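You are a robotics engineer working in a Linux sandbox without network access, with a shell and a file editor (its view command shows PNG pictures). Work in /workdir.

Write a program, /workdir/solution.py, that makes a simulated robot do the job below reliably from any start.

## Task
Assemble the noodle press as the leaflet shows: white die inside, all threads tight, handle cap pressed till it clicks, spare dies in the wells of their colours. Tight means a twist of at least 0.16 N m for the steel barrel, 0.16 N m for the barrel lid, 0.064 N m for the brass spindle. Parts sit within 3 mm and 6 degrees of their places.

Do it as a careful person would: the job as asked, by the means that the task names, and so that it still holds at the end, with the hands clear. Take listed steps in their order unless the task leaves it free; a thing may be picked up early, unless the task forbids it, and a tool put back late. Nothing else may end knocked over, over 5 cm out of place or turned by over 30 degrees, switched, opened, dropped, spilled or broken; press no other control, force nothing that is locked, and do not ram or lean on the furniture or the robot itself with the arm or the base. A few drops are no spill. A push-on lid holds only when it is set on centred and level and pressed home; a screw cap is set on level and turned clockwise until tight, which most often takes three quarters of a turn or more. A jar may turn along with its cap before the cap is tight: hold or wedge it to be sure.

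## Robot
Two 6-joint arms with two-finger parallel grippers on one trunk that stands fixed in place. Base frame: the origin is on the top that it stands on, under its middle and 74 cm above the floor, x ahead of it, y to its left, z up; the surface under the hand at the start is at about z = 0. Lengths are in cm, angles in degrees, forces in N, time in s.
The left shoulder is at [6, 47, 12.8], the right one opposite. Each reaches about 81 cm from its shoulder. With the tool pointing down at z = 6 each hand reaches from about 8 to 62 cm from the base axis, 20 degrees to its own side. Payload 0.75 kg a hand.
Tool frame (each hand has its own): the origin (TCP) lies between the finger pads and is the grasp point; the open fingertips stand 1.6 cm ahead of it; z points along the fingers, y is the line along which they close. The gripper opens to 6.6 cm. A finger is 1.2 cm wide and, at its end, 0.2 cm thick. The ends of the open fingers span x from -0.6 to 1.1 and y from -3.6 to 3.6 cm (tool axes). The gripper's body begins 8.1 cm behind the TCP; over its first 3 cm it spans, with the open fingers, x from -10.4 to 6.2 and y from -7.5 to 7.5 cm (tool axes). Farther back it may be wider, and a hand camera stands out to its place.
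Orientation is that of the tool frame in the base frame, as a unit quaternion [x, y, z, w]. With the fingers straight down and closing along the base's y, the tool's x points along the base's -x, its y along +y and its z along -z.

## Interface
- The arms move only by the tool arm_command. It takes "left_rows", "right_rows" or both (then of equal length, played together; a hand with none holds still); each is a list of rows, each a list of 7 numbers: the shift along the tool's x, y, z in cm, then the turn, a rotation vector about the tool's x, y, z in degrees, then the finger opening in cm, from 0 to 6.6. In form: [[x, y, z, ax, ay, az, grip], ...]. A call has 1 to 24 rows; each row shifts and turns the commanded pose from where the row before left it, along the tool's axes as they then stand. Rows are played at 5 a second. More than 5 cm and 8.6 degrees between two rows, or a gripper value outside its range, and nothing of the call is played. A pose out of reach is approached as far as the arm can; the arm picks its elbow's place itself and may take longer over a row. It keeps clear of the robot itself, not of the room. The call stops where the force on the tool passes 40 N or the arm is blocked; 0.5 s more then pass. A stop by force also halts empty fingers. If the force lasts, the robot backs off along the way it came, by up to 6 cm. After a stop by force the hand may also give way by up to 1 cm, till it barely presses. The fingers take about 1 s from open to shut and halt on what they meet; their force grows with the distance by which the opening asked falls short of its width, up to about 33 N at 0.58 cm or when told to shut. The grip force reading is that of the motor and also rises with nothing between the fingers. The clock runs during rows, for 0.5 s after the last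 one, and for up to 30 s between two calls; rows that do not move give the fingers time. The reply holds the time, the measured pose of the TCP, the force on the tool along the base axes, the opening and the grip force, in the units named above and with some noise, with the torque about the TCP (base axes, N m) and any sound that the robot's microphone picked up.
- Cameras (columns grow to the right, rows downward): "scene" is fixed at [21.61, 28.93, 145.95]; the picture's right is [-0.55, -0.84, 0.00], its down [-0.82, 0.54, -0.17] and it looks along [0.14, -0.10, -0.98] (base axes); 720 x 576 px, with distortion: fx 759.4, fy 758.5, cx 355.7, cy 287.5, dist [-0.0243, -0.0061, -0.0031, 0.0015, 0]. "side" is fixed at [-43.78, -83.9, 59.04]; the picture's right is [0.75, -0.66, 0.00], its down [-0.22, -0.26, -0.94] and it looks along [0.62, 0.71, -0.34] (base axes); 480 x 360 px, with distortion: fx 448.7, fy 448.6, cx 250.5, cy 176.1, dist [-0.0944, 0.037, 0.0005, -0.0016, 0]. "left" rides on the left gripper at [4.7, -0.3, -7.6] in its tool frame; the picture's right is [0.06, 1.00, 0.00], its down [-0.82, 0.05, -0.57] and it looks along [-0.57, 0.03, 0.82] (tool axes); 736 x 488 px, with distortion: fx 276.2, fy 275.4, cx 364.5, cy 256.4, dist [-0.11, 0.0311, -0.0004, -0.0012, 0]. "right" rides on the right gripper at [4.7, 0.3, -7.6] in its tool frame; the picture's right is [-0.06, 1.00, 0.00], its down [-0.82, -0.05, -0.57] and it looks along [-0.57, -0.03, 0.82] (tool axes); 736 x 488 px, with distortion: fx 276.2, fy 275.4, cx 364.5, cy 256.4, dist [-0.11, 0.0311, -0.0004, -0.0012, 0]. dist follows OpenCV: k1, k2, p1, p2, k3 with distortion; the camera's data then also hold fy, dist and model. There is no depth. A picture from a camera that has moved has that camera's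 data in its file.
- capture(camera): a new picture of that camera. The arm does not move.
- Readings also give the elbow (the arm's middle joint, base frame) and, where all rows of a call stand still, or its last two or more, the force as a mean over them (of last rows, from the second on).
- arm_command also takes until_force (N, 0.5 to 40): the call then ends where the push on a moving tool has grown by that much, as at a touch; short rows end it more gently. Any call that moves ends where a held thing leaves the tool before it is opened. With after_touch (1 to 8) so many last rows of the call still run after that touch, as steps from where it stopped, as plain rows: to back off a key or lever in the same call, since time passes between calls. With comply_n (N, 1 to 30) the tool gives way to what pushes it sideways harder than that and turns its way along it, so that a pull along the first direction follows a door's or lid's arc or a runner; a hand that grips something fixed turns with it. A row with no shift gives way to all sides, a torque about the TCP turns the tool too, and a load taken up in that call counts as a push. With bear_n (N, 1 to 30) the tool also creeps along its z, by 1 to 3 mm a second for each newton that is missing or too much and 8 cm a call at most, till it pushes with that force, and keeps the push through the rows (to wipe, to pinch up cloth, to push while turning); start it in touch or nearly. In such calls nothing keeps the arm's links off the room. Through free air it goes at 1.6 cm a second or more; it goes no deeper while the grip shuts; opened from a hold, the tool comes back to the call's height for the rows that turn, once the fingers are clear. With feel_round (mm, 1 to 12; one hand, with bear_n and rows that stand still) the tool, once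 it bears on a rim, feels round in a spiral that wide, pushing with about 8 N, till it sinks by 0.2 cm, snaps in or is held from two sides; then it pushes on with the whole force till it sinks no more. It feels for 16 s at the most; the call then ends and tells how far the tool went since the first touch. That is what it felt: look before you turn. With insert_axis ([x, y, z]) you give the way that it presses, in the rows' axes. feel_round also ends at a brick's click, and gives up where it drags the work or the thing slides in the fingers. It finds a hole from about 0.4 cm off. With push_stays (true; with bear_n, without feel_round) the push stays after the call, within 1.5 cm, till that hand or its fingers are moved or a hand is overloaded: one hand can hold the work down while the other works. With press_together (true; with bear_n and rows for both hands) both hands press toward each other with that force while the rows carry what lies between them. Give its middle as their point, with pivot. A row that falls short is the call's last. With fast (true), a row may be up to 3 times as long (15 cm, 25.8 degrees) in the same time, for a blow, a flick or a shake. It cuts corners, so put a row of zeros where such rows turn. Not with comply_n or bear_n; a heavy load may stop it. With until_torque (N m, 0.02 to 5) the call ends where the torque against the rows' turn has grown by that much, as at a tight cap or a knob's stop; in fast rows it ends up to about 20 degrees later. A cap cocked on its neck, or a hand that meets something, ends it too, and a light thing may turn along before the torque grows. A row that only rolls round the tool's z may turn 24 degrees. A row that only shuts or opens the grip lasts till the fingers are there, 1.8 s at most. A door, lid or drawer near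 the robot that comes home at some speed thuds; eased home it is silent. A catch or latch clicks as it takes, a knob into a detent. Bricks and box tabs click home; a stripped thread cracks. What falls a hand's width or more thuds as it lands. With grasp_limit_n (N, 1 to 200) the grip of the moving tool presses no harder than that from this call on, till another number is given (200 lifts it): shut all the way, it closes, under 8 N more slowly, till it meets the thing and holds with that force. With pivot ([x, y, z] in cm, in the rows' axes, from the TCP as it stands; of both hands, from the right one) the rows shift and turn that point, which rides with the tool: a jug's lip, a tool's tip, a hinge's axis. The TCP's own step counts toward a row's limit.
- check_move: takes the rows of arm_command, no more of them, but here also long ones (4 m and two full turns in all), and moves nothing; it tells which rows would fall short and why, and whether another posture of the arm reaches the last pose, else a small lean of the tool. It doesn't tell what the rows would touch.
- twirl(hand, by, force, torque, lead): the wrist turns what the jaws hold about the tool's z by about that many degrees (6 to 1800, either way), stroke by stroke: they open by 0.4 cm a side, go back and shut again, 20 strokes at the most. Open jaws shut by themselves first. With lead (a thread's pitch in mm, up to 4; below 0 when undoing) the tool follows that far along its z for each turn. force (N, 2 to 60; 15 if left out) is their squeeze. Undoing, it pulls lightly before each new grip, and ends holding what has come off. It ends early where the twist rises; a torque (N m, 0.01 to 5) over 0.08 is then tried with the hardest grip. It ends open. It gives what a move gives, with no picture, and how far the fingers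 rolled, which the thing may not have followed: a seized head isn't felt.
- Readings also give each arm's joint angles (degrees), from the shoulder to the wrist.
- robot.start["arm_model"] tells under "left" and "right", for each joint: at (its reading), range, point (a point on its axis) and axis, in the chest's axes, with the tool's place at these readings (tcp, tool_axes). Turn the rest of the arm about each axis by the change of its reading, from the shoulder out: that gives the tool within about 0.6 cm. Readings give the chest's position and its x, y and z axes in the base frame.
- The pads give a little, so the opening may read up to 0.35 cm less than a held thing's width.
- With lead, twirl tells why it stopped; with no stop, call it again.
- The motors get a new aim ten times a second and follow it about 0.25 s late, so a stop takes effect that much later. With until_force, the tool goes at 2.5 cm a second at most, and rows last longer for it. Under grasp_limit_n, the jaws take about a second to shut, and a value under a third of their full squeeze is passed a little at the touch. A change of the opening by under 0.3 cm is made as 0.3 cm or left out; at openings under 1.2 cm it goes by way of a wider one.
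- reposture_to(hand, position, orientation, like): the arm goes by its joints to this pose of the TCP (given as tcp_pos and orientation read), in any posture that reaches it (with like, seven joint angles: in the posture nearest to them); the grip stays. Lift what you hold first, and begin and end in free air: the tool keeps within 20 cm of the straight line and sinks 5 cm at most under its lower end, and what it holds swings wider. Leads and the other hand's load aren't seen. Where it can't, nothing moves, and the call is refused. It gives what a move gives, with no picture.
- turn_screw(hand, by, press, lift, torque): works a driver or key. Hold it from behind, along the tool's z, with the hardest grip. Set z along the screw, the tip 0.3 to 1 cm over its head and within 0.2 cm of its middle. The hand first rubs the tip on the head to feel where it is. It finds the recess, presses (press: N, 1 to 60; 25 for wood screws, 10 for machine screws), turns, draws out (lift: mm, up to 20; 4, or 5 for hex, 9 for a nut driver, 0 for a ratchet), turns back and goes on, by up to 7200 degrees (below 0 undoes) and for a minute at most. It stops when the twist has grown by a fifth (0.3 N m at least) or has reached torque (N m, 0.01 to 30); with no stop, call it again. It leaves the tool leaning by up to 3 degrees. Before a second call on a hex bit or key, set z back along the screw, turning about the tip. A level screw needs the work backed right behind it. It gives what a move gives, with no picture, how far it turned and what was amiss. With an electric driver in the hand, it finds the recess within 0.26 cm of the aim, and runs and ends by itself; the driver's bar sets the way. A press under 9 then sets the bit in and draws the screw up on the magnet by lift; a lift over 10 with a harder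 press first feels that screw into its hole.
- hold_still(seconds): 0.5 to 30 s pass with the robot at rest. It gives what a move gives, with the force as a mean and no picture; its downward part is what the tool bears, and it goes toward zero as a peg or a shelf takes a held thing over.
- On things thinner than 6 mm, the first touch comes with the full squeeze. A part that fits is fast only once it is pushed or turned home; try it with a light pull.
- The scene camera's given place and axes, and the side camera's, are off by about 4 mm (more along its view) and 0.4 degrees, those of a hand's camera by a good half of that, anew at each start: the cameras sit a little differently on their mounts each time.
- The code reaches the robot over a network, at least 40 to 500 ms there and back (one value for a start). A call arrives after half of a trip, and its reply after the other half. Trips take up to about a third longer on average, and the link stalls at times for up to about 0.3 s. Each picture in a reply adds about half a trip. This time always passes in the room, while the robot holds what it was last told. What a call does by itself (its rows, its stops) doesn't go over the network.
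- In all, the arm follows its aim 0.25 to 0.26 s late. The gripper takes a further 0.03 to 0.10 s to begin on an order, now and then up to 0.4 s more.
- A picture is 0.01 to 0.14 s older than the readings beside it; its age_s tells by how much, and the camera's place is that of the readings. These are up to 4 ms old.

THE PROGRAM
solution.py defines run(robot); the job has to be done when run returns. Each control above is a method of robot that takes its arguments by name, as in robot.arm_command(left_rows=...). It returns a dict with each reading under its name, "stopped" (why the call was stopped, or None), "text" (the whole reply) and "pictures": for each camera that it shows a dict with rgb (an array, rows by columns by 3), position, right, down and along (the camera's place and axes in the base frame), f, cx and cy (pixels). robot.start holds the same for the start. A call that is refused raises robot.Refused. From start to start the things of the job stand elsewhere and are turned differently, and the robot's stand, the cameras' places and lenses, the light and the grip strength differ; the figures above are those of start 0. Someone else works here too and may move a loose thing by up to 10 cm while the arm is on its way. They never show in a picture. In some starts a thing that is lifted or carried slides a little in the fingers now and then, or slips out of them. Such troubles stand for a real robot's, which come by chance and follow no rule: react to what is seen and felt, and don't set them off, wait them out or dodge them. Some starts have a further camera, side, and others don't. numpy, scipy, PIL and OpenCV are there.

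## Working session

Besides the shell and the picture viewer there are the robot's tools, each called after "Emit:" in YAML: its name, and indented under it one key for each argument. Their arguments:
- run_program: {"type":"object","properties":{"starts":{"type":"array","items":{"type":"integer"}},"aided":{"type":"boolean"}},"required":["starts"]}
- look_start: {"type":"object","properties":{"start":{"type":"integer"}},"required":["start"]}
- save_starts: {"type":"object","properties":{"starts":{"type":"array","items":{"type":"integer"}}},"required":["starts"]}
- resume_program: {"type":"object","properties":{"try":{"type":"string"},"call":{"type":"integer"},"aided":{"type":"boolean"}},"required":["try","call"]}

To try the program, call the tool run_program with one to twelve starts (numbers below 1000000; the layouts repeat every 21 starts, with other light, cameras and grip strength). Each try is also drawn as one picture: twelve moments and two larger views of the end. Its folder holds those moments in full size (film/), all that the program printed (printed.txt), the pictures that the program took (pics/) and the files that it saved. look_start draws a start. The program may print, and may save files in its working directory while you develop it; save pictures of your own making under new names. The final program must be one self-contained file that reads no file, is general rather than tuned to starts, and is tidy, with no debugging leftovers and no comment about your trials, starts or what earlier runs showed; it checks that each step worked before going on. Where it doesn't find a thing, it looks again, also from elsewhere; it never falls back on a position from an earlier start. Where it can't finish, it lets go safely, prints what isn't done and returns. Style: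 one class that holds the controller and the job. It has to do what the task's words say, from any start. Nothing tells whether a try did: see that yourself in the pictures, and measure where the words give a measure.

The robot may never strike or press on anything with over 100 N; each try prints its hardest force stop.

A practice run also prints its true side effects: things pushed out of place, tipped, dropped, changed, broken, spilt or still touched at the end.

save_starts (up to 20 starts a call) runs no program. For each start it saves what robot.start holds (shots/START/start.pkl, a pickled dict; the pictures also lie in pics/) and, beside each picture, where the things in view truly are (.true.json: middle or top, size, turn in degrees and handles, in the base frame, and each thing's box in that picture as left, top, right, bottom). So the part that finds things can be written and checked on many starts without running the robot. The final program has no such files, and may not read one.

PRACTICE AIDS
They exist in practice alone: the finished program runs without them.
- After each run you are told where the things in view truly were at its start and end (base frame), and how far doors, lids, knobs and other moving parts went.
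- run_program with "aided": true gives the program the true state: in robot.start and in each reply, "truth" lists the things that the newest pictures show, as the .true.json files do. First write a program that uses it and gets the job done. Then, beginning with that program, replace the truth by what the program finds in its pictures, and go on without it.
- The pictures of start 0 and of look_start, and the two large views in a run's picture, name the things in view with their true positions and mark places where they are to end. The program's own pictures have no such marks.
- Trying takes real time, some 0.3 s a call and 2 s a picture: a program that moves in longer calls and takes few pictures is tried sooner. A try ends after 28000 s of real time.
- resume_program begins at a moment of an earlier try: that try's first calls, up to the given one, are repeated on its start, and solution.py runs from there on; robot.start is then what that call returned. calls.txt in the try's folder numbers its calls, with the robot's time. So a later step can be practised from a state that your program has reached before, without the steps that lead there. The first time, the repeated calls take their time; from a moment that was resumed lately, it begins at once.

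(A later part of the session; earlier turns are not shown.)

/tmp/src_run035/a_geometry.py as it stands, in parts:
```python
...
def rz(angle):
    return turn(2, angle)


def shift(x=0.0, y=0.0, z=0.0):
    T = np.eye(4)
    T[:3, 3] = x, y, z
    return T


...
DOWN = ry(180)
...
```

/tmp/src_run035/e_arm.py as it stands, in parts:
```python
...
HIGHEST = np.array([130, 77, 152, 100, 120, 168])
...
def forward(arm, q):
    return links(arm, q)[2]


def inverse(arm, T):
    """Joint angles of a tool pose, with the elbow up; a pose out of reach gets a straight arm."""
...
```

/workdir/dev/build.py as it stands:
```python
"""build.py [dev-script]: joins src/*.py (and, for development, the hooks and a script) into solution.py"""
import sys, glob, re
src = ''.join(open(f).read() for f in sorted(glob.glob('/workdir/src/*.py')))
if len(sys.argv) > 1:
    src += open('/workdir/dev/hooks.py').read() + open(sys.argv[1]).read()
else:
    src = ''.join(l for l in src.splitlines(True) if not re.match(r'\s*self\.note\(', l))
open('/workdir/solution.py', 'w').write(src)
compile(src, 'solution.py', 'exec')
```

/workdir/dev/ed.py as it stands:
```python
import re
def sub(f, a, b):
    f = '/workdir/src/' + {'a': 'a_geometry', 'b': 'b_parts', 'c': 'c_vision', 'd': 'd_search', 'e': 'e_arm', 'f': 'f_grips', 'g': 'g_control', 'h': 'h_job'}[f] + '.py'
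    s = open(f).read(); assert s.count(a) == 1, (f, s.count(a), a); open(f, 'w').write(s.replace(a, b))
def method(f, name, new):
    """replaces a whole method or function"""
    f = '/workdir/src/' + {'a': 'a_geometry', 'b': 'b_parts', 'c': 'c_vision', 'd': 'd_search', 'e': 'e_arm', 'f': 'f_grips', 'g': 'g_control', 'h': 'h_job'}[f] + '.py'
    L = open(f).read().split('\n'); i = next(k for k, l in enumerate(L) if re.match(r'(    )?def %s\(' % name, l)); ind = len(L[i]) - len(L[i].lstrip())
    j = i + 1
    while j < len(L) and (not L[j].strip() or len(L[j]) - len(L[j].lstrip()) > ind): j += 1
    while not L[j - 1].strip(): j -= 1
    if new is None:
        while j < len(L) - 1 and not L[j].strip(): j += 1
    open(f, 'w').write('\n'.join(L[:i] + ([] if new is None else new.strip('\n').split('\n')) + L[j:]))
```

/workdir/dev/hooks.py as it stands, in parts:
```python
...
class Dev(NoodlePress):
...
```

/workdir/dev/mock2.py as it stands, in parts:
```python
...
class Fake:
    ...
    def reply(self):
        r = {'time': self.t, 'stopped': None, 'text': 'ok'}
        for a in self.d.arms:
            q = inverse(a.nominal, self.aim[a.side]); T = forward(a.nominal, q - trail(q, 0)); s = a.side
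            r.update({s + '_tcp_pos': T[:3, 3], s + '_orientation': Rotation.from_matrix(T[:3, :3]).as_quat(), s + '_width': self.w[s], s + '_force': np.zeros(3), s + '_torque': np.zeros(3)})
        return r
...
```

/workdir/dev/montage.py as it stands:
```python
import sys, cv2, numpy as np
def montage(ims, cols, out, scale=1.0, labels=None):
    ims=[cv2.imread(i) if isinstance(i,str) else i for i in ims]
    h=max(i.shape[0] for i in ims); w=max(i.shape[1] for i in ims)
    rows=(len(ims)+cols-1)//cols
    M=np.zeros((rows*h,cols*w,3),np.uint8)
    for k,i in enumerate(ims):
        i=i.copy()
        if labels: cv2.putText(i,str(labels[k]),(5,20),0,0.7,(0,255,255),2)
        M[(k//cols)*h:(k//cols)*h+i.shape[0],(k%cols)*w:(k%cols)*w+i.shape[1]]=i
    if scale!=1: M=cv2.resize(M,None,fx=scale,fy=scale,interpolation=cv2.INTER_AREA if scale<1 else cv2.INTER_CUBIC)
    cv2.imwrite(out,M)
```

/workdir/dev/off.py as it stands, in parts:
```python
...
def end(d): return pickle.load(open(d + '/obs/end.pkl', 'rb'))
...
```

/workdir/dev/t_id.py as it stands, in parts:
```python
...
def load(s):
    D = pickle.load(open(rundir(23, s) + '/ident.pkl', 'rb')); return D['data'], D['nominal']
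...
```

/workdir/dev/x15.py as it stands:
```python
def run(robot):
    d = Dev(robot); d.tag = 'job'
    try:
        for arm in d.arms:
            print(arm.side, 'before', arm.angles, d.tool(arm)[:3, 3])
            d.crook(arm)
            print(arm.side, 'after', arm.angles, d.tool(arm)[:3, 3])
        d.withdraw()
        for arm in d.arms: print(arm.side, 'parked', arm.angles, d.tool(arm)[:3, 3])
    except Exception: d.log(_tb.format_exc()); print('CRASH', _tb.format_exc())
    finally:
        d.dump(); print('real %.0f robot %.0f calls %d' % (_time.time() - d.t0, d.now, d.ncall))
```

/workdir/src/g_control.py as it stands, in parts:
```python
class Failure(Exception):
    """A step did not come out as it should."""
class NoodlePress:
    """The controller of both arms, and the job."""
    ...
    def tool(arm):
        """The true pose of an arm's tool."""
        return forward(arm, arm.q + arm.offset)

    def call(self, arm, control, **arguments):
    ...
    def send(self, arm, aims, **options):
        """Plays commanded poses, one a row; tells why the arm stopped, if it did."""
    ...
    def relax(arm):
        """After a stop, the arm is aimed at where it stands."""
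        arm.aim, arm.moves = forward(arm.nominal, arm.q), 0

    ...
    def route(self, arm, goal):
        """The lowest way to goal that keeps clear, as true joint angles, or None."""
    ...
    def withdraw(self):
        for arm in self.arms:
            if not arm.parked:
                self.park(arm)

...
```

View /workdir/runs/038_start71/film.png

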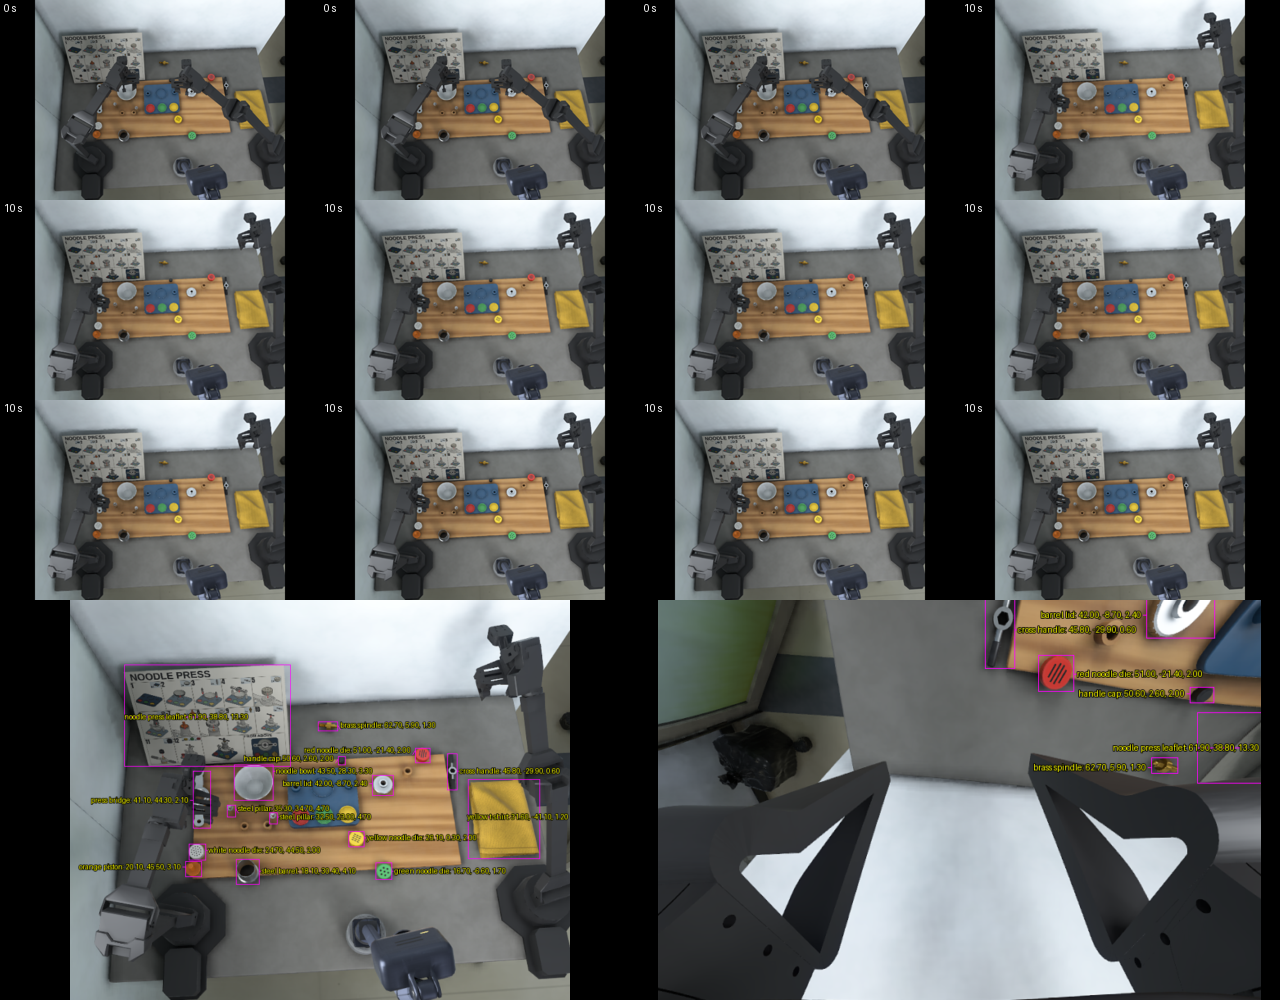

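```bash
cd /workdir; cat runs/038_start24/calls.txt; cat > dev/x16.py <<'E'
def run(robot):
    d = Dev(robot); d.tag = 'job'; arm = d.right
    def show(tag): print(tag, d.now, arm.angles, d.tool(arm)[:3, 3], [l for l in d.reply['text'].split('\n') if not l.startswith(('left', 'right', 'chest', 'time'))])
    def go(T, like=None):
        kw = {} if like is None else dict(like=like)
        try: d.call(arm, 'reposture_to', hand=arm.side, position=T[:3, 3].tolist(), orientation=Rotation.from_matrix(T[:3, :3]).as_quat().tolist(), **kw); show('reposture')
        except Exception as e: print('refused', e)
    try:
        T = shift(*arm.shoulder[:2], 22) @ rz(35) @ shift(33) @ DOWN
        print(inverse(arm, T))
        go(T, [35, -5, 0, 97, 0, 90, 20])
        d.call(arm, 'hold_still', seconds=1); show('held')
        if arm.angles[3] < 30:
            go(T, [35, -5, 0, 97, 0, 90, 20])
        if arm.angles[3] < 30:
            go(T)
    except Exception: print('CRASH', _tb.format_exc())
E
python3 dev/build.py dev/x16.py
```

```text
1 1.6 s reposture_to
2 5.2 s arm_command
3 9.6 s arm_command
```

Emit:
run_program:
  starts: [71]

```text
start 71: the program ran to its end; ended at 6 s after 4 calls; force stops 0; side effects: none; picture: runs/039_start71/film.png
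truly, at the start (base frame, cm): noodle bowl middle [43.5, 28.3, 3.3], turned -90.0 degrees; steel pillar middle [32.5, 23.0, 4.7], turned -2.0 degrees; steel pillar middle [35.3, 34.7, 4.7], turned 17.0 degrees; press bridge middle [41.1, 44.3, 2.1], turned -178.0 degrees; white noodle die middle [24.7, 44.5, 2.0], turned 13.0 degrees; red noodle die middle [51.0, -21.4, 2.0], turned 164.0 degrees; green noodle die middle [16.7, -6.6, 1.7], turned 73.0 degrees; yellow noodle die middle [26.1, 0.3, 2.0], turned 61.0 degrees; orange piston middle [20.1, 45.5, 3.1], turned 1.0 degrees; cross handle middle [45.8, -29.9, 0.6], turned 175.0 degrees; steel barrel middle [18.1, 30.4, 4.1], turned -90.0 degrees; barrel lid middle [42.0, -8.7, 2.4], turned -145.0 degrees; brass spindle middle [62.7, 5.9, 1.3], turned -9.0 degrees; handle cap middle [50.6, 2.6, 2.0], turned 145.0 degrees; press foot middle [39.1, 8.8, 2.6], turned -90.0 degrees; pastry board middle [34.5, 8.8, 1.7], turned -90.0 degrees
truly, at the end (base frame, cm): noodle bowl middle [43.5, 28.3, 3.3], turned -90.0 degrees; steel pillar middle [32.5, 23.0, 4.7], turned -2.0 degrees; steel pillar middle [35.3, 34.7, 4.7], turned 17.0 degrees; press bridge middle [41.1, 44.3, 2.1], turned -178.0 degrees; white noodle die middle [24.7, 44.5, 2.0], turned 13.0 degrees; red noodle die middle [51.0, -21.4, 2.0], turned 164.0 degrees; green noodle die middle [16.7, -6.6, 1.7], turned 73.0 degrees; yellow noodle die middle [26.1, 0.3, 2.0], turned 61.0 degrees; orange piston middle [20.1, 45.5, 3.1], turned 1.0 degrees; cross handle middle [45.8, -29.9, 0.6], turned 175.0 degrees; steel barrel middle [18.1, 30.4, 4.1], turned -90.0 degrees; barrel lid middle [42.0, -8.7, 2.4], turned -145.0 degrees; brass spindle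 middle [62.7, 5.9, 1.3], turned -9.0 degrees; handle cap middle [50.6, 2.6, 2.0], turned 145.0 degrees; press foot middle [39.1, 8.8, 2.6], turned -90.0 degrees; pastry board middle [34.5, 8.8, 1.7], turned -90.0 degrees
[35.    5.69 86.72 -0.   87.58  0.  ]
reposture 2.5 [ 36.2  52.4   0.    1.   -0.1 127.1   2.2] [ 47.46 -16.75  24.34] []
held 4.2 [ 36.2  52.3   0.    1.1  -0.1 127.    2.2] [ 47.47 -16.76  24.34] []
reposture 5.0 [ 36.1  52.3   0.    1.1  -0.1 127.    2.2] [ 47.47 -16.77  24.35] []
reposture 5.9 [ 36.1  52.3   0.    1.1  -0.1 127.    2.2] [ 47.47 -16.77  24.35] []
```

```bash
cd /workdir; cat > dev/x16.py <<'E'
def run(robot):
    d = Dev(robot); d.tag = 'job'; arm = d.right
    def show(tag): print(tag, d.now, arm.angles, d.tool(arm)[:3, 3], arm.force, [l for l in d.reply['text'].split('\n') if not l.startswith(('left', 'right', 'chest', 'time'))])
    try:
        q = arm.q.copy()
        for w in (126, 132, 138, 144):
            q[4] = w
            d.send(arm, [forward(arm.nominal, q)] * 2); show('wrist %d' % w)
        for k in range(3):
            q += [0, -8, 12, 0, -10, 0]
            d.send(arm, [forward(arm.nominal, q)] * 2); show('bend %s' % q)
        if arm.angles[3] > 25:
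            d.withdraw(); show('parked')
    except Exception: print('CRASH', _tb.format_exc())
E
python3 dev/build.py dev/x16.py
```

```text
(no output)
```

Emit:
run_program:
  starts: [71]

```text
start 71: the program ran to its end; ended at 14 s after 9 calls; force stops 0; side effects: none; picture: runs/040_start71/film.png
truly, at the start (base frame, cm): noodle bowl middle [43.5, 28.3, 3.3], turned -90.0 degrees; steel pillar middle [32.5, 23.0, 4.7], turned -2.0 degrees; steel pillar middle [35.3, 34.7, 4.7], turned 17.0 degrees; press bridge middle [41.1, 44.3, 2.1], turned -178.0 degrees; white noodle die middle [24.7, 44.5, 2.0], turned 13.0 degrees; red noodle die middle [51.0, -21.4, 2.0], turned 164.0 degrees; green noodle die middle [16.7, -6.6, 1.7], turned 73.0 degrees; yellow noodle die middle [26.1, 0.3, 2.0], turned 61.0 degrees; orange piston middle [20.1, 45.5, 3.1], turned 1.0 degrees; cross handle middle [45.8, -29.9, 0.6], turned 175.0 degrees; steel barrel middle [18.1, 30.4, 4.1], turned -90.0 degrees; barrel lid middle [42.0, -8.7, 2.4], turned -145.0 degrees; brass spindle middle [62.7, 5.9, 1.3], turned -9.0 degrees; handle cap middle [50.6, 2.6, 2.0], turned 145.0 degrees; press foot middle [39.1, 8.8, 2.6], turned -90.0 degrees; pastry board middle [34.5, 8.8, 1.7], turned -90.0 degrees
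truly, at the end (base frame, cm): noodle bowl middle [43.5, 28.3, 3.3], turned -90.0 degrees; steel pillar middle [32.5, 23.0, 4.7], turned -2.0 degrees; steel pillar middle [35.3, 34.7, 4.7], turned 17.0 degrees; press bridge middle [41.1, 44.3, 2.1], turned -178.0 degrees; white noodle die middle [24.7, 44.5, 2.0], turned 13.0 degrees; red noodle die middle [51.0, -21.4, 2.0], turned 164.0 degrees; green noodle die middle [16.7, -6.6, 1.7], turned 73.0 degrees; yellow noodle die middle [26.1, 0.3, 2.0], turned 61.0 degrees; orange piston middle [20.1, 45.5, 3.1], turned 1.0 degrees; cross handle middle [45.8, -29.9, 0.6], turned 175.0 degrees; steel barrel middle [18.1, 30.4, 4.1], turned -90.0 degrees; barrel lid middle [42.0, -8.7, 2.4], turned -145.0 degrees; brass spindle middle [62.7, 5.9, 1.3], turned -9.0 degrees; handle cap middle [50.6, 2.6, 2.0], turned 145.0 degrees; yellow t-shirt middle [31.6, -41.1, 1.2], its own corners (two of the hem, then the upper outer ends) [[19.1, -34.1, 0.2], [20.4, -33.7, 1.2], [29.2, -42.2, 1.6], [29.7, -43.8, 0.5]], the middle of its top edge [21.9, -48.3, 0.9], 25% lying open; noodle press leaflet middle [61.9, 38.8, 13.3], turned -90.0 degrees
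wrist 126 1.0 [ 56.2  49.9   0.   13.7   0.1 123.9  56.2] [34.36 -4.56 21.15] [-0.4 -1.7 -0.6] []
wrist 132 2.1 [ 56.2  46.8   0.   24.7   0.1 122.1  56.2] [33.69 -5.71 19.1 ] [-3.  -3.2 -6.9] []
wrist 138 2.9 [ 56.2  46.6   0.   23.6   0.1 121.9  56.2] [33.78 -5.52 19.73] [-4.1 -6.3 -7.4] []
wrist 144 3.8 [ 56.2  45.5   0.   26.4   0.1 122.6  56.2] [33.32 -6.22 19.64] [ 2.   2.2 -2.2] []
bend [ 56.23  55.09  12.    -0.01 134.    56.12] 4.8 [ 56.2  39.2   0.   35.    0.  117.1  56.2] [33.03 -6.69 20.9 ] [4.7 7.  2.9] []
bend [ 56.23  47.09  24.    -0.01 124.    56.12] 5.8 [ 56.2  32.3   0.   45.2   0.1 107.8  56.2] [32.98 -6.68 21.59] [3.8 6.2 3.3] []
bend [ 56.23  39.09  36.    -0.01 114.    56.12] 6.9 [56.2 24.9  0.  56.5  0.  98.  56.2] [32.66 -7.18 22.08] [3.7 6.  3.5] []
parked 14.4 [ 13.6 -20.7   0.  131.1   9.5  61.8  -4.3] [ 30.48 -38.07  12.96] [ 0.7  0.4 -0.7] []
```

```bash
cd /workdir/dev; cat > /tmp/x.py <<'E'
from ed import *
method('g', 'crook', '''
    def crook(self, arm):
        """A straight elbow may go on to bend the wrong way; turning the wrist past its stop bends it the right way."""
        if arm.angles[3] < 20:
            q = np.array([arm.q[0], arm.q[1] + arm.q[2] / 2, 0, arm.q[3], HIGHEST[4] + 15, arm.q[5]])
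            self.send(arm, [forward(arm.nominal, q)] * 5)
            self.relax(arm)
            if arm.angles[3] < 16:
                raise Failure('the %s elbow does not bend' % arm.side)
''')
E
PYTHONPATH=.:$PYTHONPATH python3 /tmp/x.py; cd ..; python3 dev/build.py dev/x15.py
```

```text
(no output)
```

Emit:
run_program:
  starts: [71,24]

```text
start 71: the program ran to its end; ended at 9 s after 3 calls; force stops 0; side effects: none; picture: runs/041_start71/film.png
truly, at the start (base frame, cm): noodle bowl middle [43.5, 28.3, 3.3], turned -90.0 degrees; steel pillar middle [32.5, 23.0, 4.7], turned -2.0 degrees; steel pillar middle [35.3, 34.7, 4.7], turned 17.0 degrees; press bridge middle [41.1, 44.3, 2.1], turned -178.0 degrees; white noodle die middle [24.7, 44.5, 2.0], turned 13.0 degrees; red noodle die middle [51.0, -21.4, 2.0], turned 164.0 degrees; green noodle die middle [16.7, -6.6, 1.7], turned 73.0 degrees; yellow noodle die middle [26.1, 0.3, 2.0], turned 61.0 degrees; orange piston middle [20.1, 45.5, 3.1], turned 1.0 degrees; cross handle middle [45.8, -29.9, 0.6], turned 175.0 degrees; steel barrel middle [18.1, 30.4, 4.1], turned -90.0 degrees; barrel lid middle [42.0, -8.7, 2.4], turned -145.0 degrees; brass spindle middle [62.7, 5.9, 1.3], turned -9.0 degrees; handle cap middle [50.6, 2.6, 2.0], turned 145.0 degrees; press foot middle [39.1, 8.8, 2.6], turned -90.0 degrees; pastry board middle [34.5, 8.8, 1.7], turned -90.0 degrees
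truly, at the end (base frame, cm): noodle bowl middle [43.5, 28.3, 3.3], turned -90.0 degrees; steel pillar middle [32.5, 23.0, 4.7], turned -2.0 degrees; steel pillar middle [35.3, 34.7, 4.7], turned 17.0 degrees; press bridge middle [41.1, 44.3, 2.1], turned -178.0 degrees; white noodle die middle [24.7, 44.5, 2.0], turned 13.0 degrees; red noodle die middle [51.0, -21.4, 2.0], turned 164.0 degrees; green noodle die middle [16.7, -6.6, 1.7], turned 73.0 degrees; yellow noodle die middle [26.1, 0.3, 2.0], turned 61.0 degrees; orange piston middle [20.1, 45.5, 3.1], turned 1.0 degrees; cross handle middle [45.8, -29.9, 0.6], turned 175.0 degrees; steel barrel middle [18.1, 30.4, 4.1], turned -90.0 degrees; barrel lid middle [42.0, -8.7, 2.4], turned -145.0 degrees; brass spindle middle [62.7, 5.9, 1.3], turned -9.0 degrees; handle cap middle [50.6, 2.6, 2.0], turned 145.0 degrees; yellow t-shirt middle [31.6, -41.1, 1.2], its own corners (two of the hem, then the upper outer ends) [[19.1, -34.1, 0.2], [20.4, -33.7, 1.2], [29.2, -42.2, 1.6], [29.7, -43.8, 0.5]], the middle of its top edge [21.9, -48.3, 0.9], 25% lying open; noodle press leaflet middle [61.9, 38.8, 13.3], turned -90.0 degrees
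left before [32.5  2.5  0.  87.3  0.1 90.8 32.5] [37.19 27.07 22.63]
left after [32.5  2.5  0.  87.3  0.1 90.8 32.5] [37.19 27.07 22.63]
right before [ 56.2  51.9   0.   11.1   0.  119.9  56.1] [35.47 -2.93 20.27]
right after [ 56.3  47.4   0.   21.5   0.  123.8  56.2] [33.58 -5.63 20.04]
left parked [ 13.5 -23.8   0.  119.1   0.5  84.9  -0.7] [28.47 41.46 19.91]
right parked [ 12.6 -24.7   0.  118.6   1.   86.1  -1.6] [ 28.19 -41.7   20.54]
real 5 robot 9 calls 3

start 24: the program ran to its end; ended at 9 s after 2 calls; force stops 0; side effects: none; picture: runs/041_start24/film.png
truly, at the start (base frame, cm): noodle bowl middle [43.5, 28.3, 3.3], turned -90.0 degrees; steel pillar middle [34.5, 22.5, 4.7], turned -13.0 degrees; steel pillar middle [33.7, 35.3, 4.7], turned 35.0 degrees; press bridge middle [42.2, 46.5, 2.0], turned -43.0 degrees; white noodle die middle [24.0, 44.0, 2.0], turned 91.0 degrees; red noodle die middle [30.7, -15.4, 2.0], turned 119.0 degrees; green noodle die middle [28.5, -8.1, 2.0], turned -101.0 degrees; yellow noodle die middle [24.7, 16.4, 2.0], turned 178.0 degrees; orange piston middle [15.1, 33.4, 1.9], turned -128.0 degrees; cross handle middle [46.3, -23.2, 1.8], turned -103.0 degrees; steel barrel middle [15.1, 21.5, 3.6], turned 106.0 degrees; barrel lid middle [45.0, -9.8, 2.4], turned -19.0 degrees; brass spindle middle [53.1, 13.4, 1.4], turned 14.0 degrees; handle cap middle [16.0, -7.1, 0.8], turned 61.0 degrees; press foot middle [39.1, 8.8, 2.6], turned -90.0 degrees; pastry board middle [34.5, 8.8, 1.7], turned -90.0 degrees
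truly, at the end (base frame, cm): noodle bowl middle [43.5, 28.3, 3.3], turned -90.0 degrees; steel pillar middle [34.5, 22.5, 4.7], turned -13.0 degrees; steel pillar middle [33.7, 35.3, 4.7], turned 35.0 degrees; press bridge middle [42.2, 46.5, 2.0], turned -43.0 degrees; white noodle die middle [24.0, 44.0, 2.0], turned 91.0 degrees; red noodle die middle [30.7, -15.4, 2.0], turned 119.0 degrees; green noodle die middle [28.5, -8.1, 2.0], turned -101.0 degrees; yellow noodle die middle [24.7, 16.4, 2.0], turned 178.0 degrees; orange piston middle [15.1, 33.4, 1.9], turned -128.0 degrees; cross handle middle [46.3, -23.2, 1.8], turned -103.0 degrees; steel barrel middle [15.1, 21.5, 3.6], turned 106.0 degrees; barrel lid middle [45.0, -9.8, 2.4], turned -19.0 degrees; brass spindle middle [53.1, 13.4, 1.4], turned 14.0 degrees; handle cap middle [16.0, -7.1, 0.8], turned 61.0 degrees; yellow t-shirt middle [31.6, -41.2, 1.2], its own corners (two of the hem, then the upper outer ends) [[19.1, -34.1, 0.2], [20.4, -33.8, 1.2], [29.2, -42.2, 1.6], [29.7, -43.8, 0.5]], the middle of its top edge [21.8, -48.3, 0.9], 25% lying open; noodle press leaflet middle [61.9, 38.8, 13.3], turned -90.0 degrees
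left before [ 49.   -1.5   0.   75.   -0.1 107.   49. ] [28.18 21.55 31.53]
left after [ 49.   -1.5   0.   75.   -0.1 107.   49. ] [28.18 21.55 31.53]
right before [ 55.9  43.2   0.   23.8   0.1 113.9  55.8] [35.21 -3.75 22.33]
right after [ 55.9  43.2   0.   23.8   0.1 113.9  55.8] [35.21 -3.75 22.33]
left parked [ 13.3 -24.    0.  119.6   0.7  84.8  -0.8] [28.27 41.45 19.68]
right parked [ 13.1 -24.4   0.  119.6   0.7  84.9  -1.1] [ 28.22 -41.61  19.86]
real 5 robot 8 calls 2
```

```bash
cd /workdir/dev; cat > /tmp/x.py <<'E'
from off import *
for run in (30, 32, 35):
    out = []
    for d in sorted(glob.glob('/workdir/runs/%03d_*' % run)):
        e = end(d); q = np.array([m['q'] for m in e['moves']]); a = np.array([m['aim'] for m in e['moves']])
        out.append('%.1f/%.1f' % (q[:, 2].min(), a[:, 2].min()))
    print(run, ' '.join(out))
E
PYTHONPATH=.:$PYTHONPATH python3 /tmp/x.py; df -h /workdir | tail -1
```

```text
30 13.4/14.4 17.6/18.5 17.5/19.2 16.4/17.9 9.6/11.0 13.3/16.0 12.5/13.6 14.5/14.6 12.9/14.1 12.7/13.9 16.5/17.5 11.5/11.4
32 13.8/14.8 17.6/17.9 11.3/14.4 16.9/17.5 13.7/15.4 15.9/17.2 12.5/14.5 13.1/13.4 17.3/17.9 12.6/15.4 7.3/11.2 12.3/13.6
35 11.1/13.5 14.6/15.9 10.4/13.6 9.4/13.1 11.4/11.8 17.0/16.3 15.4/16.6 17.4/17.6 12.6/13.9 13.9/15.2 9.0/11.0 9.9/11.4
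/dev/vda        252G   13G   69G  16% /
```

Emit:
save_starts:
  starts: [30000,30001,30002,30003,30004,30005,30006,30007,30008,30009,30010,30011,30012,30013,30014,30015,30016,30017,30018,30019]

```text
shots/30000: start.pkl, pics/000_scene.true.json, pics/000_right.true.json, pics/000_left.true.json, pics/000_side.true.json
shots/30001: start.pkl, pics/000_scene.true.json, pics/000_right.true.json, pics/000_left.true.json, pics/000_side.true.json
shots/30002: start.pkl, pics/000_scene.true.json, pics/000_right.true.json, pics/000_left.true.json, pics/000_side.true.json
shots/30003: start.pkl, pics/000_scene.true.json, pics/000_right.true.json, pics/000_left.true.json, pics/000_side.true.json
shots/30004: start.pkl, pics/000_scene.true.json, pics/000_right.true.json, pics/000_left.true.json, pics/000_side.true.json
shots/30005: start.pkl, pics/000_scene.true.json, pics/000_right.true.json, pics/000_left.true.json, pics/000_side.true.json
shots/30006: start.pkl, pics/000_scene.true.json, pics/000_right.true.json, pics/000_left.true.json, pics/000_side.true.json
shots/30007: start.pkl, pics/000_scene.true.json, pics/000_right.true.json, pics/000_left.true.json, pics/000_side.true.json
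shots/30008: start.pkl, pics/000_scene.true.json, pics/000_right.true.json, pics/000_left.true.json, pics/000_side.true.json
shots/30009: start.pkl, pics/000_scene.true.json, pics/000_right.true.json, pics/000_left.true.json, pics/000_side.true.json
shots/30010: start.pkl, pics/000_scene.true.json, pics/000_right.true.json, pics/000_left.true.json, pics/000_side.true.json
shots/30011: start.pkl, pics/000_scene.true.json, pics/000_right.true.json, pics/000_left.true.json, pics/000_side.true.json
shots/30012: start.pkl, pics/000_scene.true.json, pics/000_right.true.json, pics/000_left.true.json, pics/000_side.true.json
shots/30013: start.pkl, pics/000_scene.true.json, pics/000_right.true.json, pics/000_left.true.json, pics/000_side.true.json
shots/30014: start.pkl, pics/000_scene.true.json, pics/000_right.true.json, pics/000_left.true.json, pics/000_side.true.json
shots/30015: start.pkl, pics/000_scene.true.json, pics/000_right.true.json, pics/000_left.true.json, pics/000_side.true.json
shots/30016: start.pkl, pics/000_scene.true.json, pics/000_right.true.json, pics/000_left.true.json, pics/000_side.true.json
shots/30017: start.pkl, pics/000_scene.true.json, pics/000_right.true.json, pics/000_left.true.json, pics/000_side.true.json
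shots/30018: start.pkl, pics/000_scene.true.json, pics/000_right.true.json, pics/000_left.true.json, pics/000_side.true.json
shots/30019: start.pkl, pics/000_scene.true.json, pics/000_right.true.json, pics/000_left.true.json, pics/000_side.true.json
```

Emit:
save_starts:
  starts: [30020,30021,30022,30023,30024,30025,30026,30027,30028,30029,30030,30031,30032,30033,30034,30035,30036,30037,30038,30039]

```text
shots/30020: start.pkl, pics/000_scene.true.json, pics/000_right.true.json, pics/000_left.true.json, pics/000_side.true.json
shots/30021: start.pkl, pics/000_scene.true.json, pics/000_right.true.json, pics/000_left.true.json, pics/000_side.true.json
shots/30022: start.pkl, pics/000_scene.true.json, pics/000_right.true.json, pics/000_left.true.json, pics/000_side.true.json
shots/30023: start.pkl, pics/000_scene.true.json, pics/000_right.true.json, pics/000_left.true.json, pics/000_side.true.json
shots/30024: start.pkl, pics/000_scene.true.json, pics/000_right.true.json, pics/000_left.true.json, pics/000_side.true.json
shots/30025: start.pkl, pics/000_scene.true.json, pics/000_right.true.json, pics/000_left.true.json, pics/000_side.true.json
shots/30026: start.pkl, pics/000_scene.true.json, pics/000_right.true.json, pics/000_left.true.json, pics/000_side.true.json
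shots/30027: start.pkl, pics/000_scene.true.json, pics/000_right.true.json, pics/000_left.true.json, pics/000_side.true.json
shots/30028: start.pkl, pics/000_scene.true.json, pics/000_right.true.json, pics/000_left.true.json, pics/000_side.true.json
shots/30029: start.pkl, pics/000_scene.true.json, pics/000_right.true.json, pics/000_left.true.json, pics/000_side.true.json
shots/30030: start.pkl, pics/000_scene.true.json, pics/000_right.true.json, pics/000_left.true.json, pics/000_side.true.json
shots/30031: start.pkl, pics/000_scene.true.json, pics/000_right.true.json, pics/000_left.true.json, pics/000_side.true.json
shots/30032: start.pkl, pics/000_scene.true.json, pics/000_right.true.json, pics/000_left.true.json, pics/000_side.true.json
shots/30033: start.pkl, pics/000_scene.true.json, pics/000_right.true.json, pics/000_left.true.json, pics/000_side.true.json
shots/30034: start.pkl, pics/000_scene.true.json, pics/000_right.true.json, pics/000_left.true.json, pics/000_side.true.json
shots/30035: start.pkl, pics/000_scene.true.json, pics/000_right.true.json, pics/000_left.true.json, pics/000_side.true.json
shots/30036: start.pkl, pics/000_scene.true.json, pics/000_right.true.json, pics/000_left.true.json, pics/000_side.true.json
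shots/30037: start.pkl, pics/000_scene.true.json, pics/000_right.true.json, pics/000_left.true.json, pics/000_side.true.json
shots/30038: start.pkl, pics/000_scene.true.json, pics/000_right.true.json, pics/000_left.true.json, pics/000_side.true.json
shots/30039: start.pkl, pics/000_scene.true.json, pics/000_right.true.json, pics/000_left.true.json, pics/000_side.true.json
```

```bash
cd /workdir/dev; cat > /tmp/x.py <<'E'
from off import *
rows = []
for s in range(30000, 30040):
    d = pickle.load(open('/workdir/shots/%d/start.pkl' % s, 'rb'))
    rows.append(np.r_[s, d['left_tcp_pos'], d['left_joint angles'], d['right_tcp_pos'], d['right_joint angles']])
    p = NoodlePress(Record(start=d))
    for arm in p.arms:
        way = -np.sign(arm.shoulder[1]) * 14
        if p.route(arm, shift(*arm.shoulder[:2], 20) @ rz(way) @ shift(23) @ DOWN) is None: print(s, arm.side, 'no route')
rows = np.array(rows)
print(rows.min(0)); print(rows.max(0)); print(rows[np.argsort(rows[:, 17])[:4]][:, [0, 11, 12, 13, 15, 17, 19]])
E
PYTHONPATH=.:$PYTHONPATH python3 /tmp/x.py; time python3 mock2.py 0 1 5 7 9 12 13 2>&1 | tail -30 | cut -c1-220
```

```text
[30000.      27.44    11.33    22.44    13.3     -7.3      0.      64.3     -0.1     90.5     13.2     27.22   -14.62    22.29    50.9     12.4      0.      15.6     -0.1     94.4     50.7 ]
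[30039.      41.22    39.21    31.86    52.3     19.3      0.      91.8      0.2    107.6     52.2     35.27    -1.07    27.71    63.4     47.5      0.      73.       0.2    117.8     63.3 ]
[[30002.      35.27    -3.31    22.29    47.5     15.6    117.8 ]
 [30009.      35.18    -4.3     22.33    39.9     30.     111.  ]
 [30033.      28.73    -4.1     27.04    33.6     31.8    115.5 ]
 [30030.      28.96    -1.07    22.32    38.2     33.1    109.5 ]]
Giving up: 'left_joint angles'.
Giving up: 'left_joint angles'.
Giving up: 'left_joint angles'.
Not done: bowl, pillar, pillar, bridge, white die, barrel, piston, lid, spindle, handle, cap, red die, green die, yellow die.
1 cpu 0 robot 10 calls 3
Giving up: 'left_joint angles'.
Giving up: 'left_joint angles'.
Giving up: 'left_joint angles'.
Not done: bowl, pillar, pillar, bridge, white die, barrel, piston, lid, spindle, handle, cap, red die, green die, yellow die.
5 cpu 1 robot 13 calls 3
Giving up: 'left_joint angles'.
Giving up: 'left_joint angles'.
Giving up: 'left_joint angles'.
Not done: bowl, pillar, pillar, bridge, white die, barrel, piston, lid, spindle, handle, cap, red die, green die, yellow die.
7 cpu 0 robot 12 calls 3
Giving up: 'left_joint angles'.
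Giving up: 'left_joint angles'.
Giving up: 'left_joint angles'.
Not done: bowl, pillar, pillar, bridge, white die, barrel, piston, lid, spindle, handle, cap, red die, green die, yellow die.
9 cpu 0 robot 11 calls 3
Giving up: 'left_joint angles'.
Giving up: 'left_joint angles'.
Giving up: 'left_joint angles'.
Not done: bowl, pillar, pillar, bridge, white die, barrel, piston, lid, spindle, handle, cap, red die, green die, yellow die.
12 cpu 0 robot 12 calls 3
Giving up: 'left_joint angles'.
Giving up: 'left_joint angles'.
Giving up: 'left_joint angles'.
Not done: bowl, pillar, pillar, bridge, white die, barrel, piston, lid, spindle, handle, cap, red die, green die, yellow die.
13 cpu 0 robot 9 calls 3
real	0m1.726s
user	0m1.851s
sys	0m0.044s
```

```bash
cd /workdir/dev; grep -n "_torque" mock*.py | cut -c1-260
```

```text
mock.py:12:            r.update({s + '_tcp_pos': T[:3, 3], s + '_orientation': Rotation.from_matrix(T[:3, :3]).as_quat(), s + '_width': self.w[s], s + '_force': np.zeros(3), s + '_torque': np.zeros(3)})
mock2.py:26:            r.update({s + '_tcp_pos': T[:3, 3], s + '_orientation': Rotation.from_matrix(T[:3, :3]).as_quat(), s + '_width': self.w[s], s + '_force': np.zeros(3), s + '_torque': np.zeros(3)})
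```

```bash
cd /workdir/dev; sed -i "s/s + '_torque': np.zeros(3)})/s + '_torque': np.zeros(3), s + '_joint angles': np.full(7, 60.0)})/" mock.py mock2.py; time python3 mock2.py 0 1 5 7 9 12 13 2>&1 | tail -30 | cut -c1-220; sed -n 255,378p ../src/h_job.py
```

```text
The press is assembled.
0 cpu 59 robot 1343 calls 531
The press is assembled.
1 cpu 45 robot 1323 calls 528
Trouble: there is no clear way for the left arm.
Trouble: there is no clear way for the left arm.
Trouble: there is no clear way for the left arm.
Giving up: there is no clear way for the left arm.
Not done: white die, barrel, piston, lid, spindle, handle, cap, red die, green die, yellow die.
5 cpu 13 robot 173 calls 83
Trouble: there is no clear way for the left arm.
Trouble: there is no clear way for the left arm.
Trouble: there is no clear way for the left arm.
Giving up: there is no clear way for the left arm.
Not done: piston, lid, spindle, handle, cap, red die, green die, yellow die.
7 cpu 17 robot 367 calls 159
The press is assembled.
9 cpu 39 robot 1249 calls 502
The press is assembled.
12 cpu 50 robot 1308 calls 529
The press is assembled.
13 cpu 44 robot 1278 calls 512
        self.note('relay', plan.cost, plan.arm.side, plan.goal[:3, 3])
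        self.take(plan, part)
        self.put_down(plan.arm, plan.goal)
        part.T = shift(*(part.T - plan.goal)[:2, 3]) @ plan.lie

    # ------------------------------------------------------------ threads

    def swing(self, arm, part, tools, width, most_strain, least_bend):
        """For each of the tool poses, how far it can be turned clockwise about an upright part's axis."""
        poses = about(part.T[:3, 3], rz(-np.arange(0, 310, 10)))[None] @ tools[:, None]
        q = inverse(arm, poses)
        good = (strain(arm, poses) < most_strain) & (bend(arm, poses) > least_bend)
        good[:, 1:] &= np.abs(np.diff(q, axis=1)).max(2) < 30
        good = np.cumprod(good, 1) > 0
        if good.any():
            good[good] = self.clearance(arm, q[good], width, self.obstacles(arm, part)) > 0
        return 10 * (np.cumprod(good, 1).sum(1) - 1)

    def stroke(self, arm, part):
        """Turns a part that the fingers hold as far as the arm can, or till it is tight.

        Tells the angle and whether the part is tight.
        """
        (lead, _, torque), start = THREADS[part.kind], self.tool(arm)
        span = self.swing(arm, part, start[None], arm.width, 2, min(22, arm.q[2] - 1))[0]
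        self.note('stroke', span, 'lean', tilt(start @ DOWN), arm.q)

        def turn_to(goal, **options):
            angles = np.linspace(angle, goal, int(abs(goal - angle) / 3) + 2)
            poses = np.array([shift(z=-0.2 - lead * a / 360) @ about(part.T[:3, 3], rz(-a)) @ start for a in angles])
            stop = self.follow(arm, inverse(arm, poses), pace=1.5, free=False, **options)
            if stop and 'torque' not in stop:
                raise Failure('the %s arm was %s' % (arm.side, stop))
            turned = goal + wrap(heading(start[:, 1]) - heading(self.tool(arm)[:, 1]) - goal, 360)
            self.note('tw', goal, turned, 'z', self.tool(arm)[2, 3], arm.torque, arm.width)
            return turned if stop else goal, bool(stop)

        angle, careful, tight = 0, 0, False
        while angle < span and not tight:
            if careful:
                angle, careful = turn_to(angle + (1.5 if arm.torque[2] > 0.6 * torque else 2.5))[0], careful - 1
            else:
                angle, stopped = turn_to(min(angle + 85, span), until_torque=0.1)
                careful = 3 * stopped
            if arm.torque[2] > 0.1:
                careful = 3
            tight = arm.torque[2] >= torque
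        part.T = shift(z=-lead * angle / 360) @ part.T
        return angle, tight

    def screw(self, arm, part):
        """Turns a part that has been set on its thread, stroke by stroke, till it is tight."""
        choice, tight = TWISTS[part.kind], False
        while not tight:
            if part.turned > 360 * THREADS[part.kind][1] + 700:
                raise Failure('the %s does not get tight' % part.name)
            if not arm.held:
                seat = self.seat(part)
                poses = shift(z=max(part.T[2, 3] - seat[2, 3], 0)) @ seat @ symmetries(part.kind)
                tools = np.vstack([poses @ grip.T for grip in choice])
                k = (self.swing(arm, part, tools, choice[0].opening, 0.6, 26) - 2 * tilt(tools @ DOWN)).argmax()
                part.T, arm.grip = poses[k % len(poses)], choice[0].opening
                self.travel(arm, eased(arm, tools[k] @ shift(z=-4.5)))
                self.close_on(arm, part, choice[k // len(poses)])
            arm.held = None
            angle, tight = self.stroke(arm, part)
            part.turned += max(angle, 10)
            self.let_go(arm, choice[0].opening)
        self.note('tight', part.turned)

    # ------------------------------------------------------------ handle and cap

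    def align_handle(self, handle, spindle):
        """Turns the handle's place so that it fits the spindle's hexagon, is easy to reach and lies near the bridge's line."""
        views = self.inspect(self.left, apply(spindle.T, [0, 0, 4.4]), 3)
        level = shift(*spindle.T[:3, 3]) @ rz(heading(spindle.carrier.T[:, 0]))
        fits = {a: fit([thing('hexagon', level @ rz(a))], views, level @ shift(z=4.4), [0.1, 0.1, 0.1, 0.3, 0.3, 3],
                       blurs=(1.5, 1, 0.7, 0.6)) for a in range(-30, 30, 6)}
        best = max(fits, key=lambda a: fits[a].score)
        self.note('hex', np.array([f.score for f in fits.values()]), best, fits[best].step)

        def cost(turn):
            handle.place = shift(*handle.place[:3, 3]) @ rz(turn)
            return self.placings(handle)[0][1].min() + (turn / 70) ** 2
        cost(min(best + fits[best].step[5] + np.array([-60, 0, 60]), key=cost))

    def press_home(self, arm, cap):
        """Bears on the cap with the shut fingertips, ever harder, till it clicks.

        The press stands loose on its pillars, so the joints are led on to keep the tips right over its axis.
        """
        top = shift(*apply(self.seat(cap), [0, 0, 1.5 + cap.rest]))
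        tools = np.array([top @ rz(a) @ rx(lean) @ DOWN @ shift(-0.3, 0, -TIPS)
                          for a in range(0, 360, 15) for lean in leans(40, 5)])
        tool = tools[(strain(arm, shift(z=1.5) @ tools) + (tilt(tools @ DOWN) / 30) ** 2).argmin()]
        self.travel(arm, eased(arm, shift(z=3) @ tool))
        self.set_grip(arm, 0)
        self.move(arm, shift(z=0.7) @ tool)
        self.settle(arm, shift(z=0.7) @ tool)
        self.move(arm, shift(z=-0.2) @ tool, pace=0.3, free=False)
        aim, stop = inverse(arm.nominal, arm.aim), None
        for _ in range(24):
            q, height = arm.q + arm.offset, (self.tool(arm) - tool)[2, 3]
            self.note('press', step_of(inv(top) @ self.tool(arm) @ inv(tool) @ top), arm.force, self.heard)
            if self.heard or stop or arm.force[2] > 34 or height < -0.8:
                break
            lever = (apply(forward(arm, q + 0.1 * np.eye(6)), [0, 0, TIPS]) - apply(self.tool(arm), [0, 0, TIPS]))[:, 2] / 0.1
            aim += 0.8 * (inverse(arm, shift(z=height) @ tool) - q) - 2.2 * lever / STIFFNESS
            stop = self.send(arm, [forward(arm.nominal, aim)] * 2)
        self.move(arm, shift(z=height) @ tool, free=False)
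        self.move(arm, eased(arm, shift(z=3) @ tool))
        self.set_grip(arm, 4)
        if not self.heard:
            raise Failure('the cap does not click')

    # ------------------------------------------------------------ the job

    def sits(self, part, views, higher=0.0):
        """Whether the views show a part in its place, or at most so much higher."""
        self.sight_carrier(part, views)
        fits = {z: self.refit(part, shift(z=z) @ self.seat(part), views, (0.3, 0.3, 0.3, 5, 5, 3)) for z in (0, higher / 2, higher)}
        z, found = max(fits.items(), key=lambda item: item[1].score)
        self.note('sits', part.name, found.score, found.count, z, found.step)
        rise, lean = z + found.step[2], norm(found.step[3:])
real	4m28.907s
user	5m17.666s
sys	0m4.254s
```

```bash
cd /workdir/dev; cat mock2.py | cut -c1-260
```

```text
"""mock2.py layouts... : the whole job against a perfect, contact-free fake robot, with the parts where real runs found them"""
exec(open("/workdir/dev/off.py").read())
import os
def layout(s):
    f = '/workdir/out/layout%d.pkl' % s
    if not os.path.exists(f):
        if s in (5, 9, 13):
            old = _In(open(rundir(10, s) + '/ck_stock2.pkl', 'rb')).load(); L = [(t.name, t.T) for t in old['things']]
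        else:
            d = rundir(9, s); E = end(d); arms = {a.side: a for a in E['arms']}; V = [v for v in allobs(d) if v.o.tag in ('cal', 'survey')]
            for a in arms.values(): a.root = shift(*a.shoulder)
            for v in V: v.T = NoodlePress.camera(arms[v.o.side], v.q)
            n = NoodlePress(Record(start=pickle.load(open(f'/workdir/shots/{s}/start.pkl', 'rb')))); n.foot.T = E['foot']; n.board.T = T = n.foot.T @ shift(-7.2, .3, -n.foot.T[2, 3])
            n.board.T = fit([n.board], V, T, [1, 1, 1e-3, 1e-3, 1e-3, 2], [n.foot], (10, 6, 4, 2, 1)).motion @ T; n.room = surroundings(n.board.T)
            n.search([t for kind in PLAINEST_FIRST for t in n.things if t.kind == kind], V, *WORK_AREA); L = [(t.name, t.T) for t in n.things]
        pickle.dump(L, open(f, 'wb'))
    return pickle.load(open(f, 'rb'))
class Fake:
    Refused = ValueError
    def __init__(self, s): self.start = pickle.load(open(f'/workdir/shots/{s}/start.pkl', 'rb')); self.t = 0; self.heard = None
    def bind(self, d): self.d = d; self.aim = {a.side: a.aim.copy() for a in d.arms}; self.w = {a.side: a.width for a in d.arms}
    def reply(self):
        r = {'time': self.t, 'stopped': None, 'text': 'ok'}
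        for a in self.d.arms:
            q = inverse(a.nominal, self.aim[a.side]); T = forward(a.nominal, q - trail(q, 0)); s = a.side
            r.update({s + '_tcp_pos': T[:3, 3], s + '_orientation': Rotation.from_matrix(T[:3, :3]).as_quat(), s + '_width': self.w[s], s + '_force': np.zeros(3), s + '_torque': np.zeros(3), s + '_joint angles': np.full(7, 60.0)})
        return r
    def arm_command(self, **kw):
        for s in ('left', 'right'):
            for row in kw.get(s + '_rows', []): self.aim[s] = self.aim[s] @ nudge(row[:6]); self.w[s] = row[6] or self.width; self.t += 0.2
        self.t += 0.7; return self.reply()
class Mock(Dev):
    def get_bearings(self):
        L = list(layout(self.s))
        for t in self.things:
            k = next((k for k, (n, T) in enumerate(L) if n == t.name), None)
            if k is not None: t.T, t.score = L.pop(k)[1], 0.7
        self.room, self.unseen = surroundings(self.board.T), []
        for a in self.arms: self.park(a)
        globals()['fit'] = lambda *a, **k: Record(motion=np.eye(4), step=np.zeros(6), score=0.8, count=200)
    def look(self, arm): return Record(T=self.camera(arm, arm.q))
    def close_on(self, arm, part, grip): self.robot._r.width = grip.width; return super().close_on(arm, part, grip)
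    def stroke(self, arm, part):
        a, _ = super().stroke(arm, part); part.total = getattr(part, 'total', 0) + a; return a, part.total >= 360 * THREADS[part.kind][1] + 20
    def press_home(self, arm, cap):
        self.robot._r.width = 0
        try: super().press_home(arm, cap)
        except Failure: self.heard = 'snap'
    def find(self, part, near=None): raise Failure('mock: ' + part.name + ' lost')
    def relay(self, *a):
        t = time.time(); r = super().relay(*a); self.log('planned relay', r.cost, '%.0fs' % (time.time() - t)); return r
_fit = fit; _trail = trail
def trail(q, play): return _trail(q, 0)
for s in map(int, sys.argv[1:]):
    fit = _fit; layout(s); os.makedirs('/tmp/mock%d' % s, exist_ok=True); os.chdir('/tmp/mock%d' % s)
    f = Fake(s); d = Mock(f); f.bind(d); d.s = s; t = time.time(); d.assemble(); print(s, 'cpu %.0f robot %.0f calls %d' % (time.time() - t, d.now, d.ncall))
```

```bash
cd /workdir/dev; sed -i "s/self.room, self.unseen = surroundings(self.board.T), \[\]/self.room, self.unseen, self.has_bearings = surroundings(self.board.T), [], True/" mock2.py; grep -n -B8 -m1 TROUBLE /tmp/mock5/log.txt | cut -c1-200; grep -n -B8 -m1 TROUBLE /tmp/mock7/log.txt | cut -c1-200; grep -c "no clear way" ../runs/03[025]_*/log.txt | grep -v ":0"
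```

```text
76-[72 153s] in -0.69
77-[72 153s] load 0.80 200 [0. 0. 0. 0. 0. 0.] 7 4.90
78-[72 153s] seated [ 0.    0.   -0.69 -0.    0.    0.  ]
79-[74 156s] carrier foot 0.80 200 [0. 0. 0. 0. 0. 0.]
80-[74 156s] sits bridge 0.80 200 0 [0. 0. 0. 0. 0. 0.]
81-[77 164s] CHECKPOINT 77
82-[77 164s] MOUNT white die
83-[77 164s] direct white die 0.77
84:[77 164s] TROUBLE there is no clear way for the left arm
134-[147 343s] tw 255 255.00 z 6.35 [0. 0. 0.] 5
135-[148 347s] tw 300 300.00 z 6.31 [0. 0. 0.] 5
136-[150 351s] tight 780
137-[150 351s] carrier bridge 0.80 200 [0. 0. 0. 0. 0. 0.]
138-[150 351s] sits barrel 0.80 200 0 [0. 0. 0. 0. 0. 0.]
139-[153 358s] CHECKPOINT 153
140-[153 358s] MOUNT piston
141-[153 358s] direct piston 0.51
142:[153 358s] TROUBLE there is no clear way for the left arm
```

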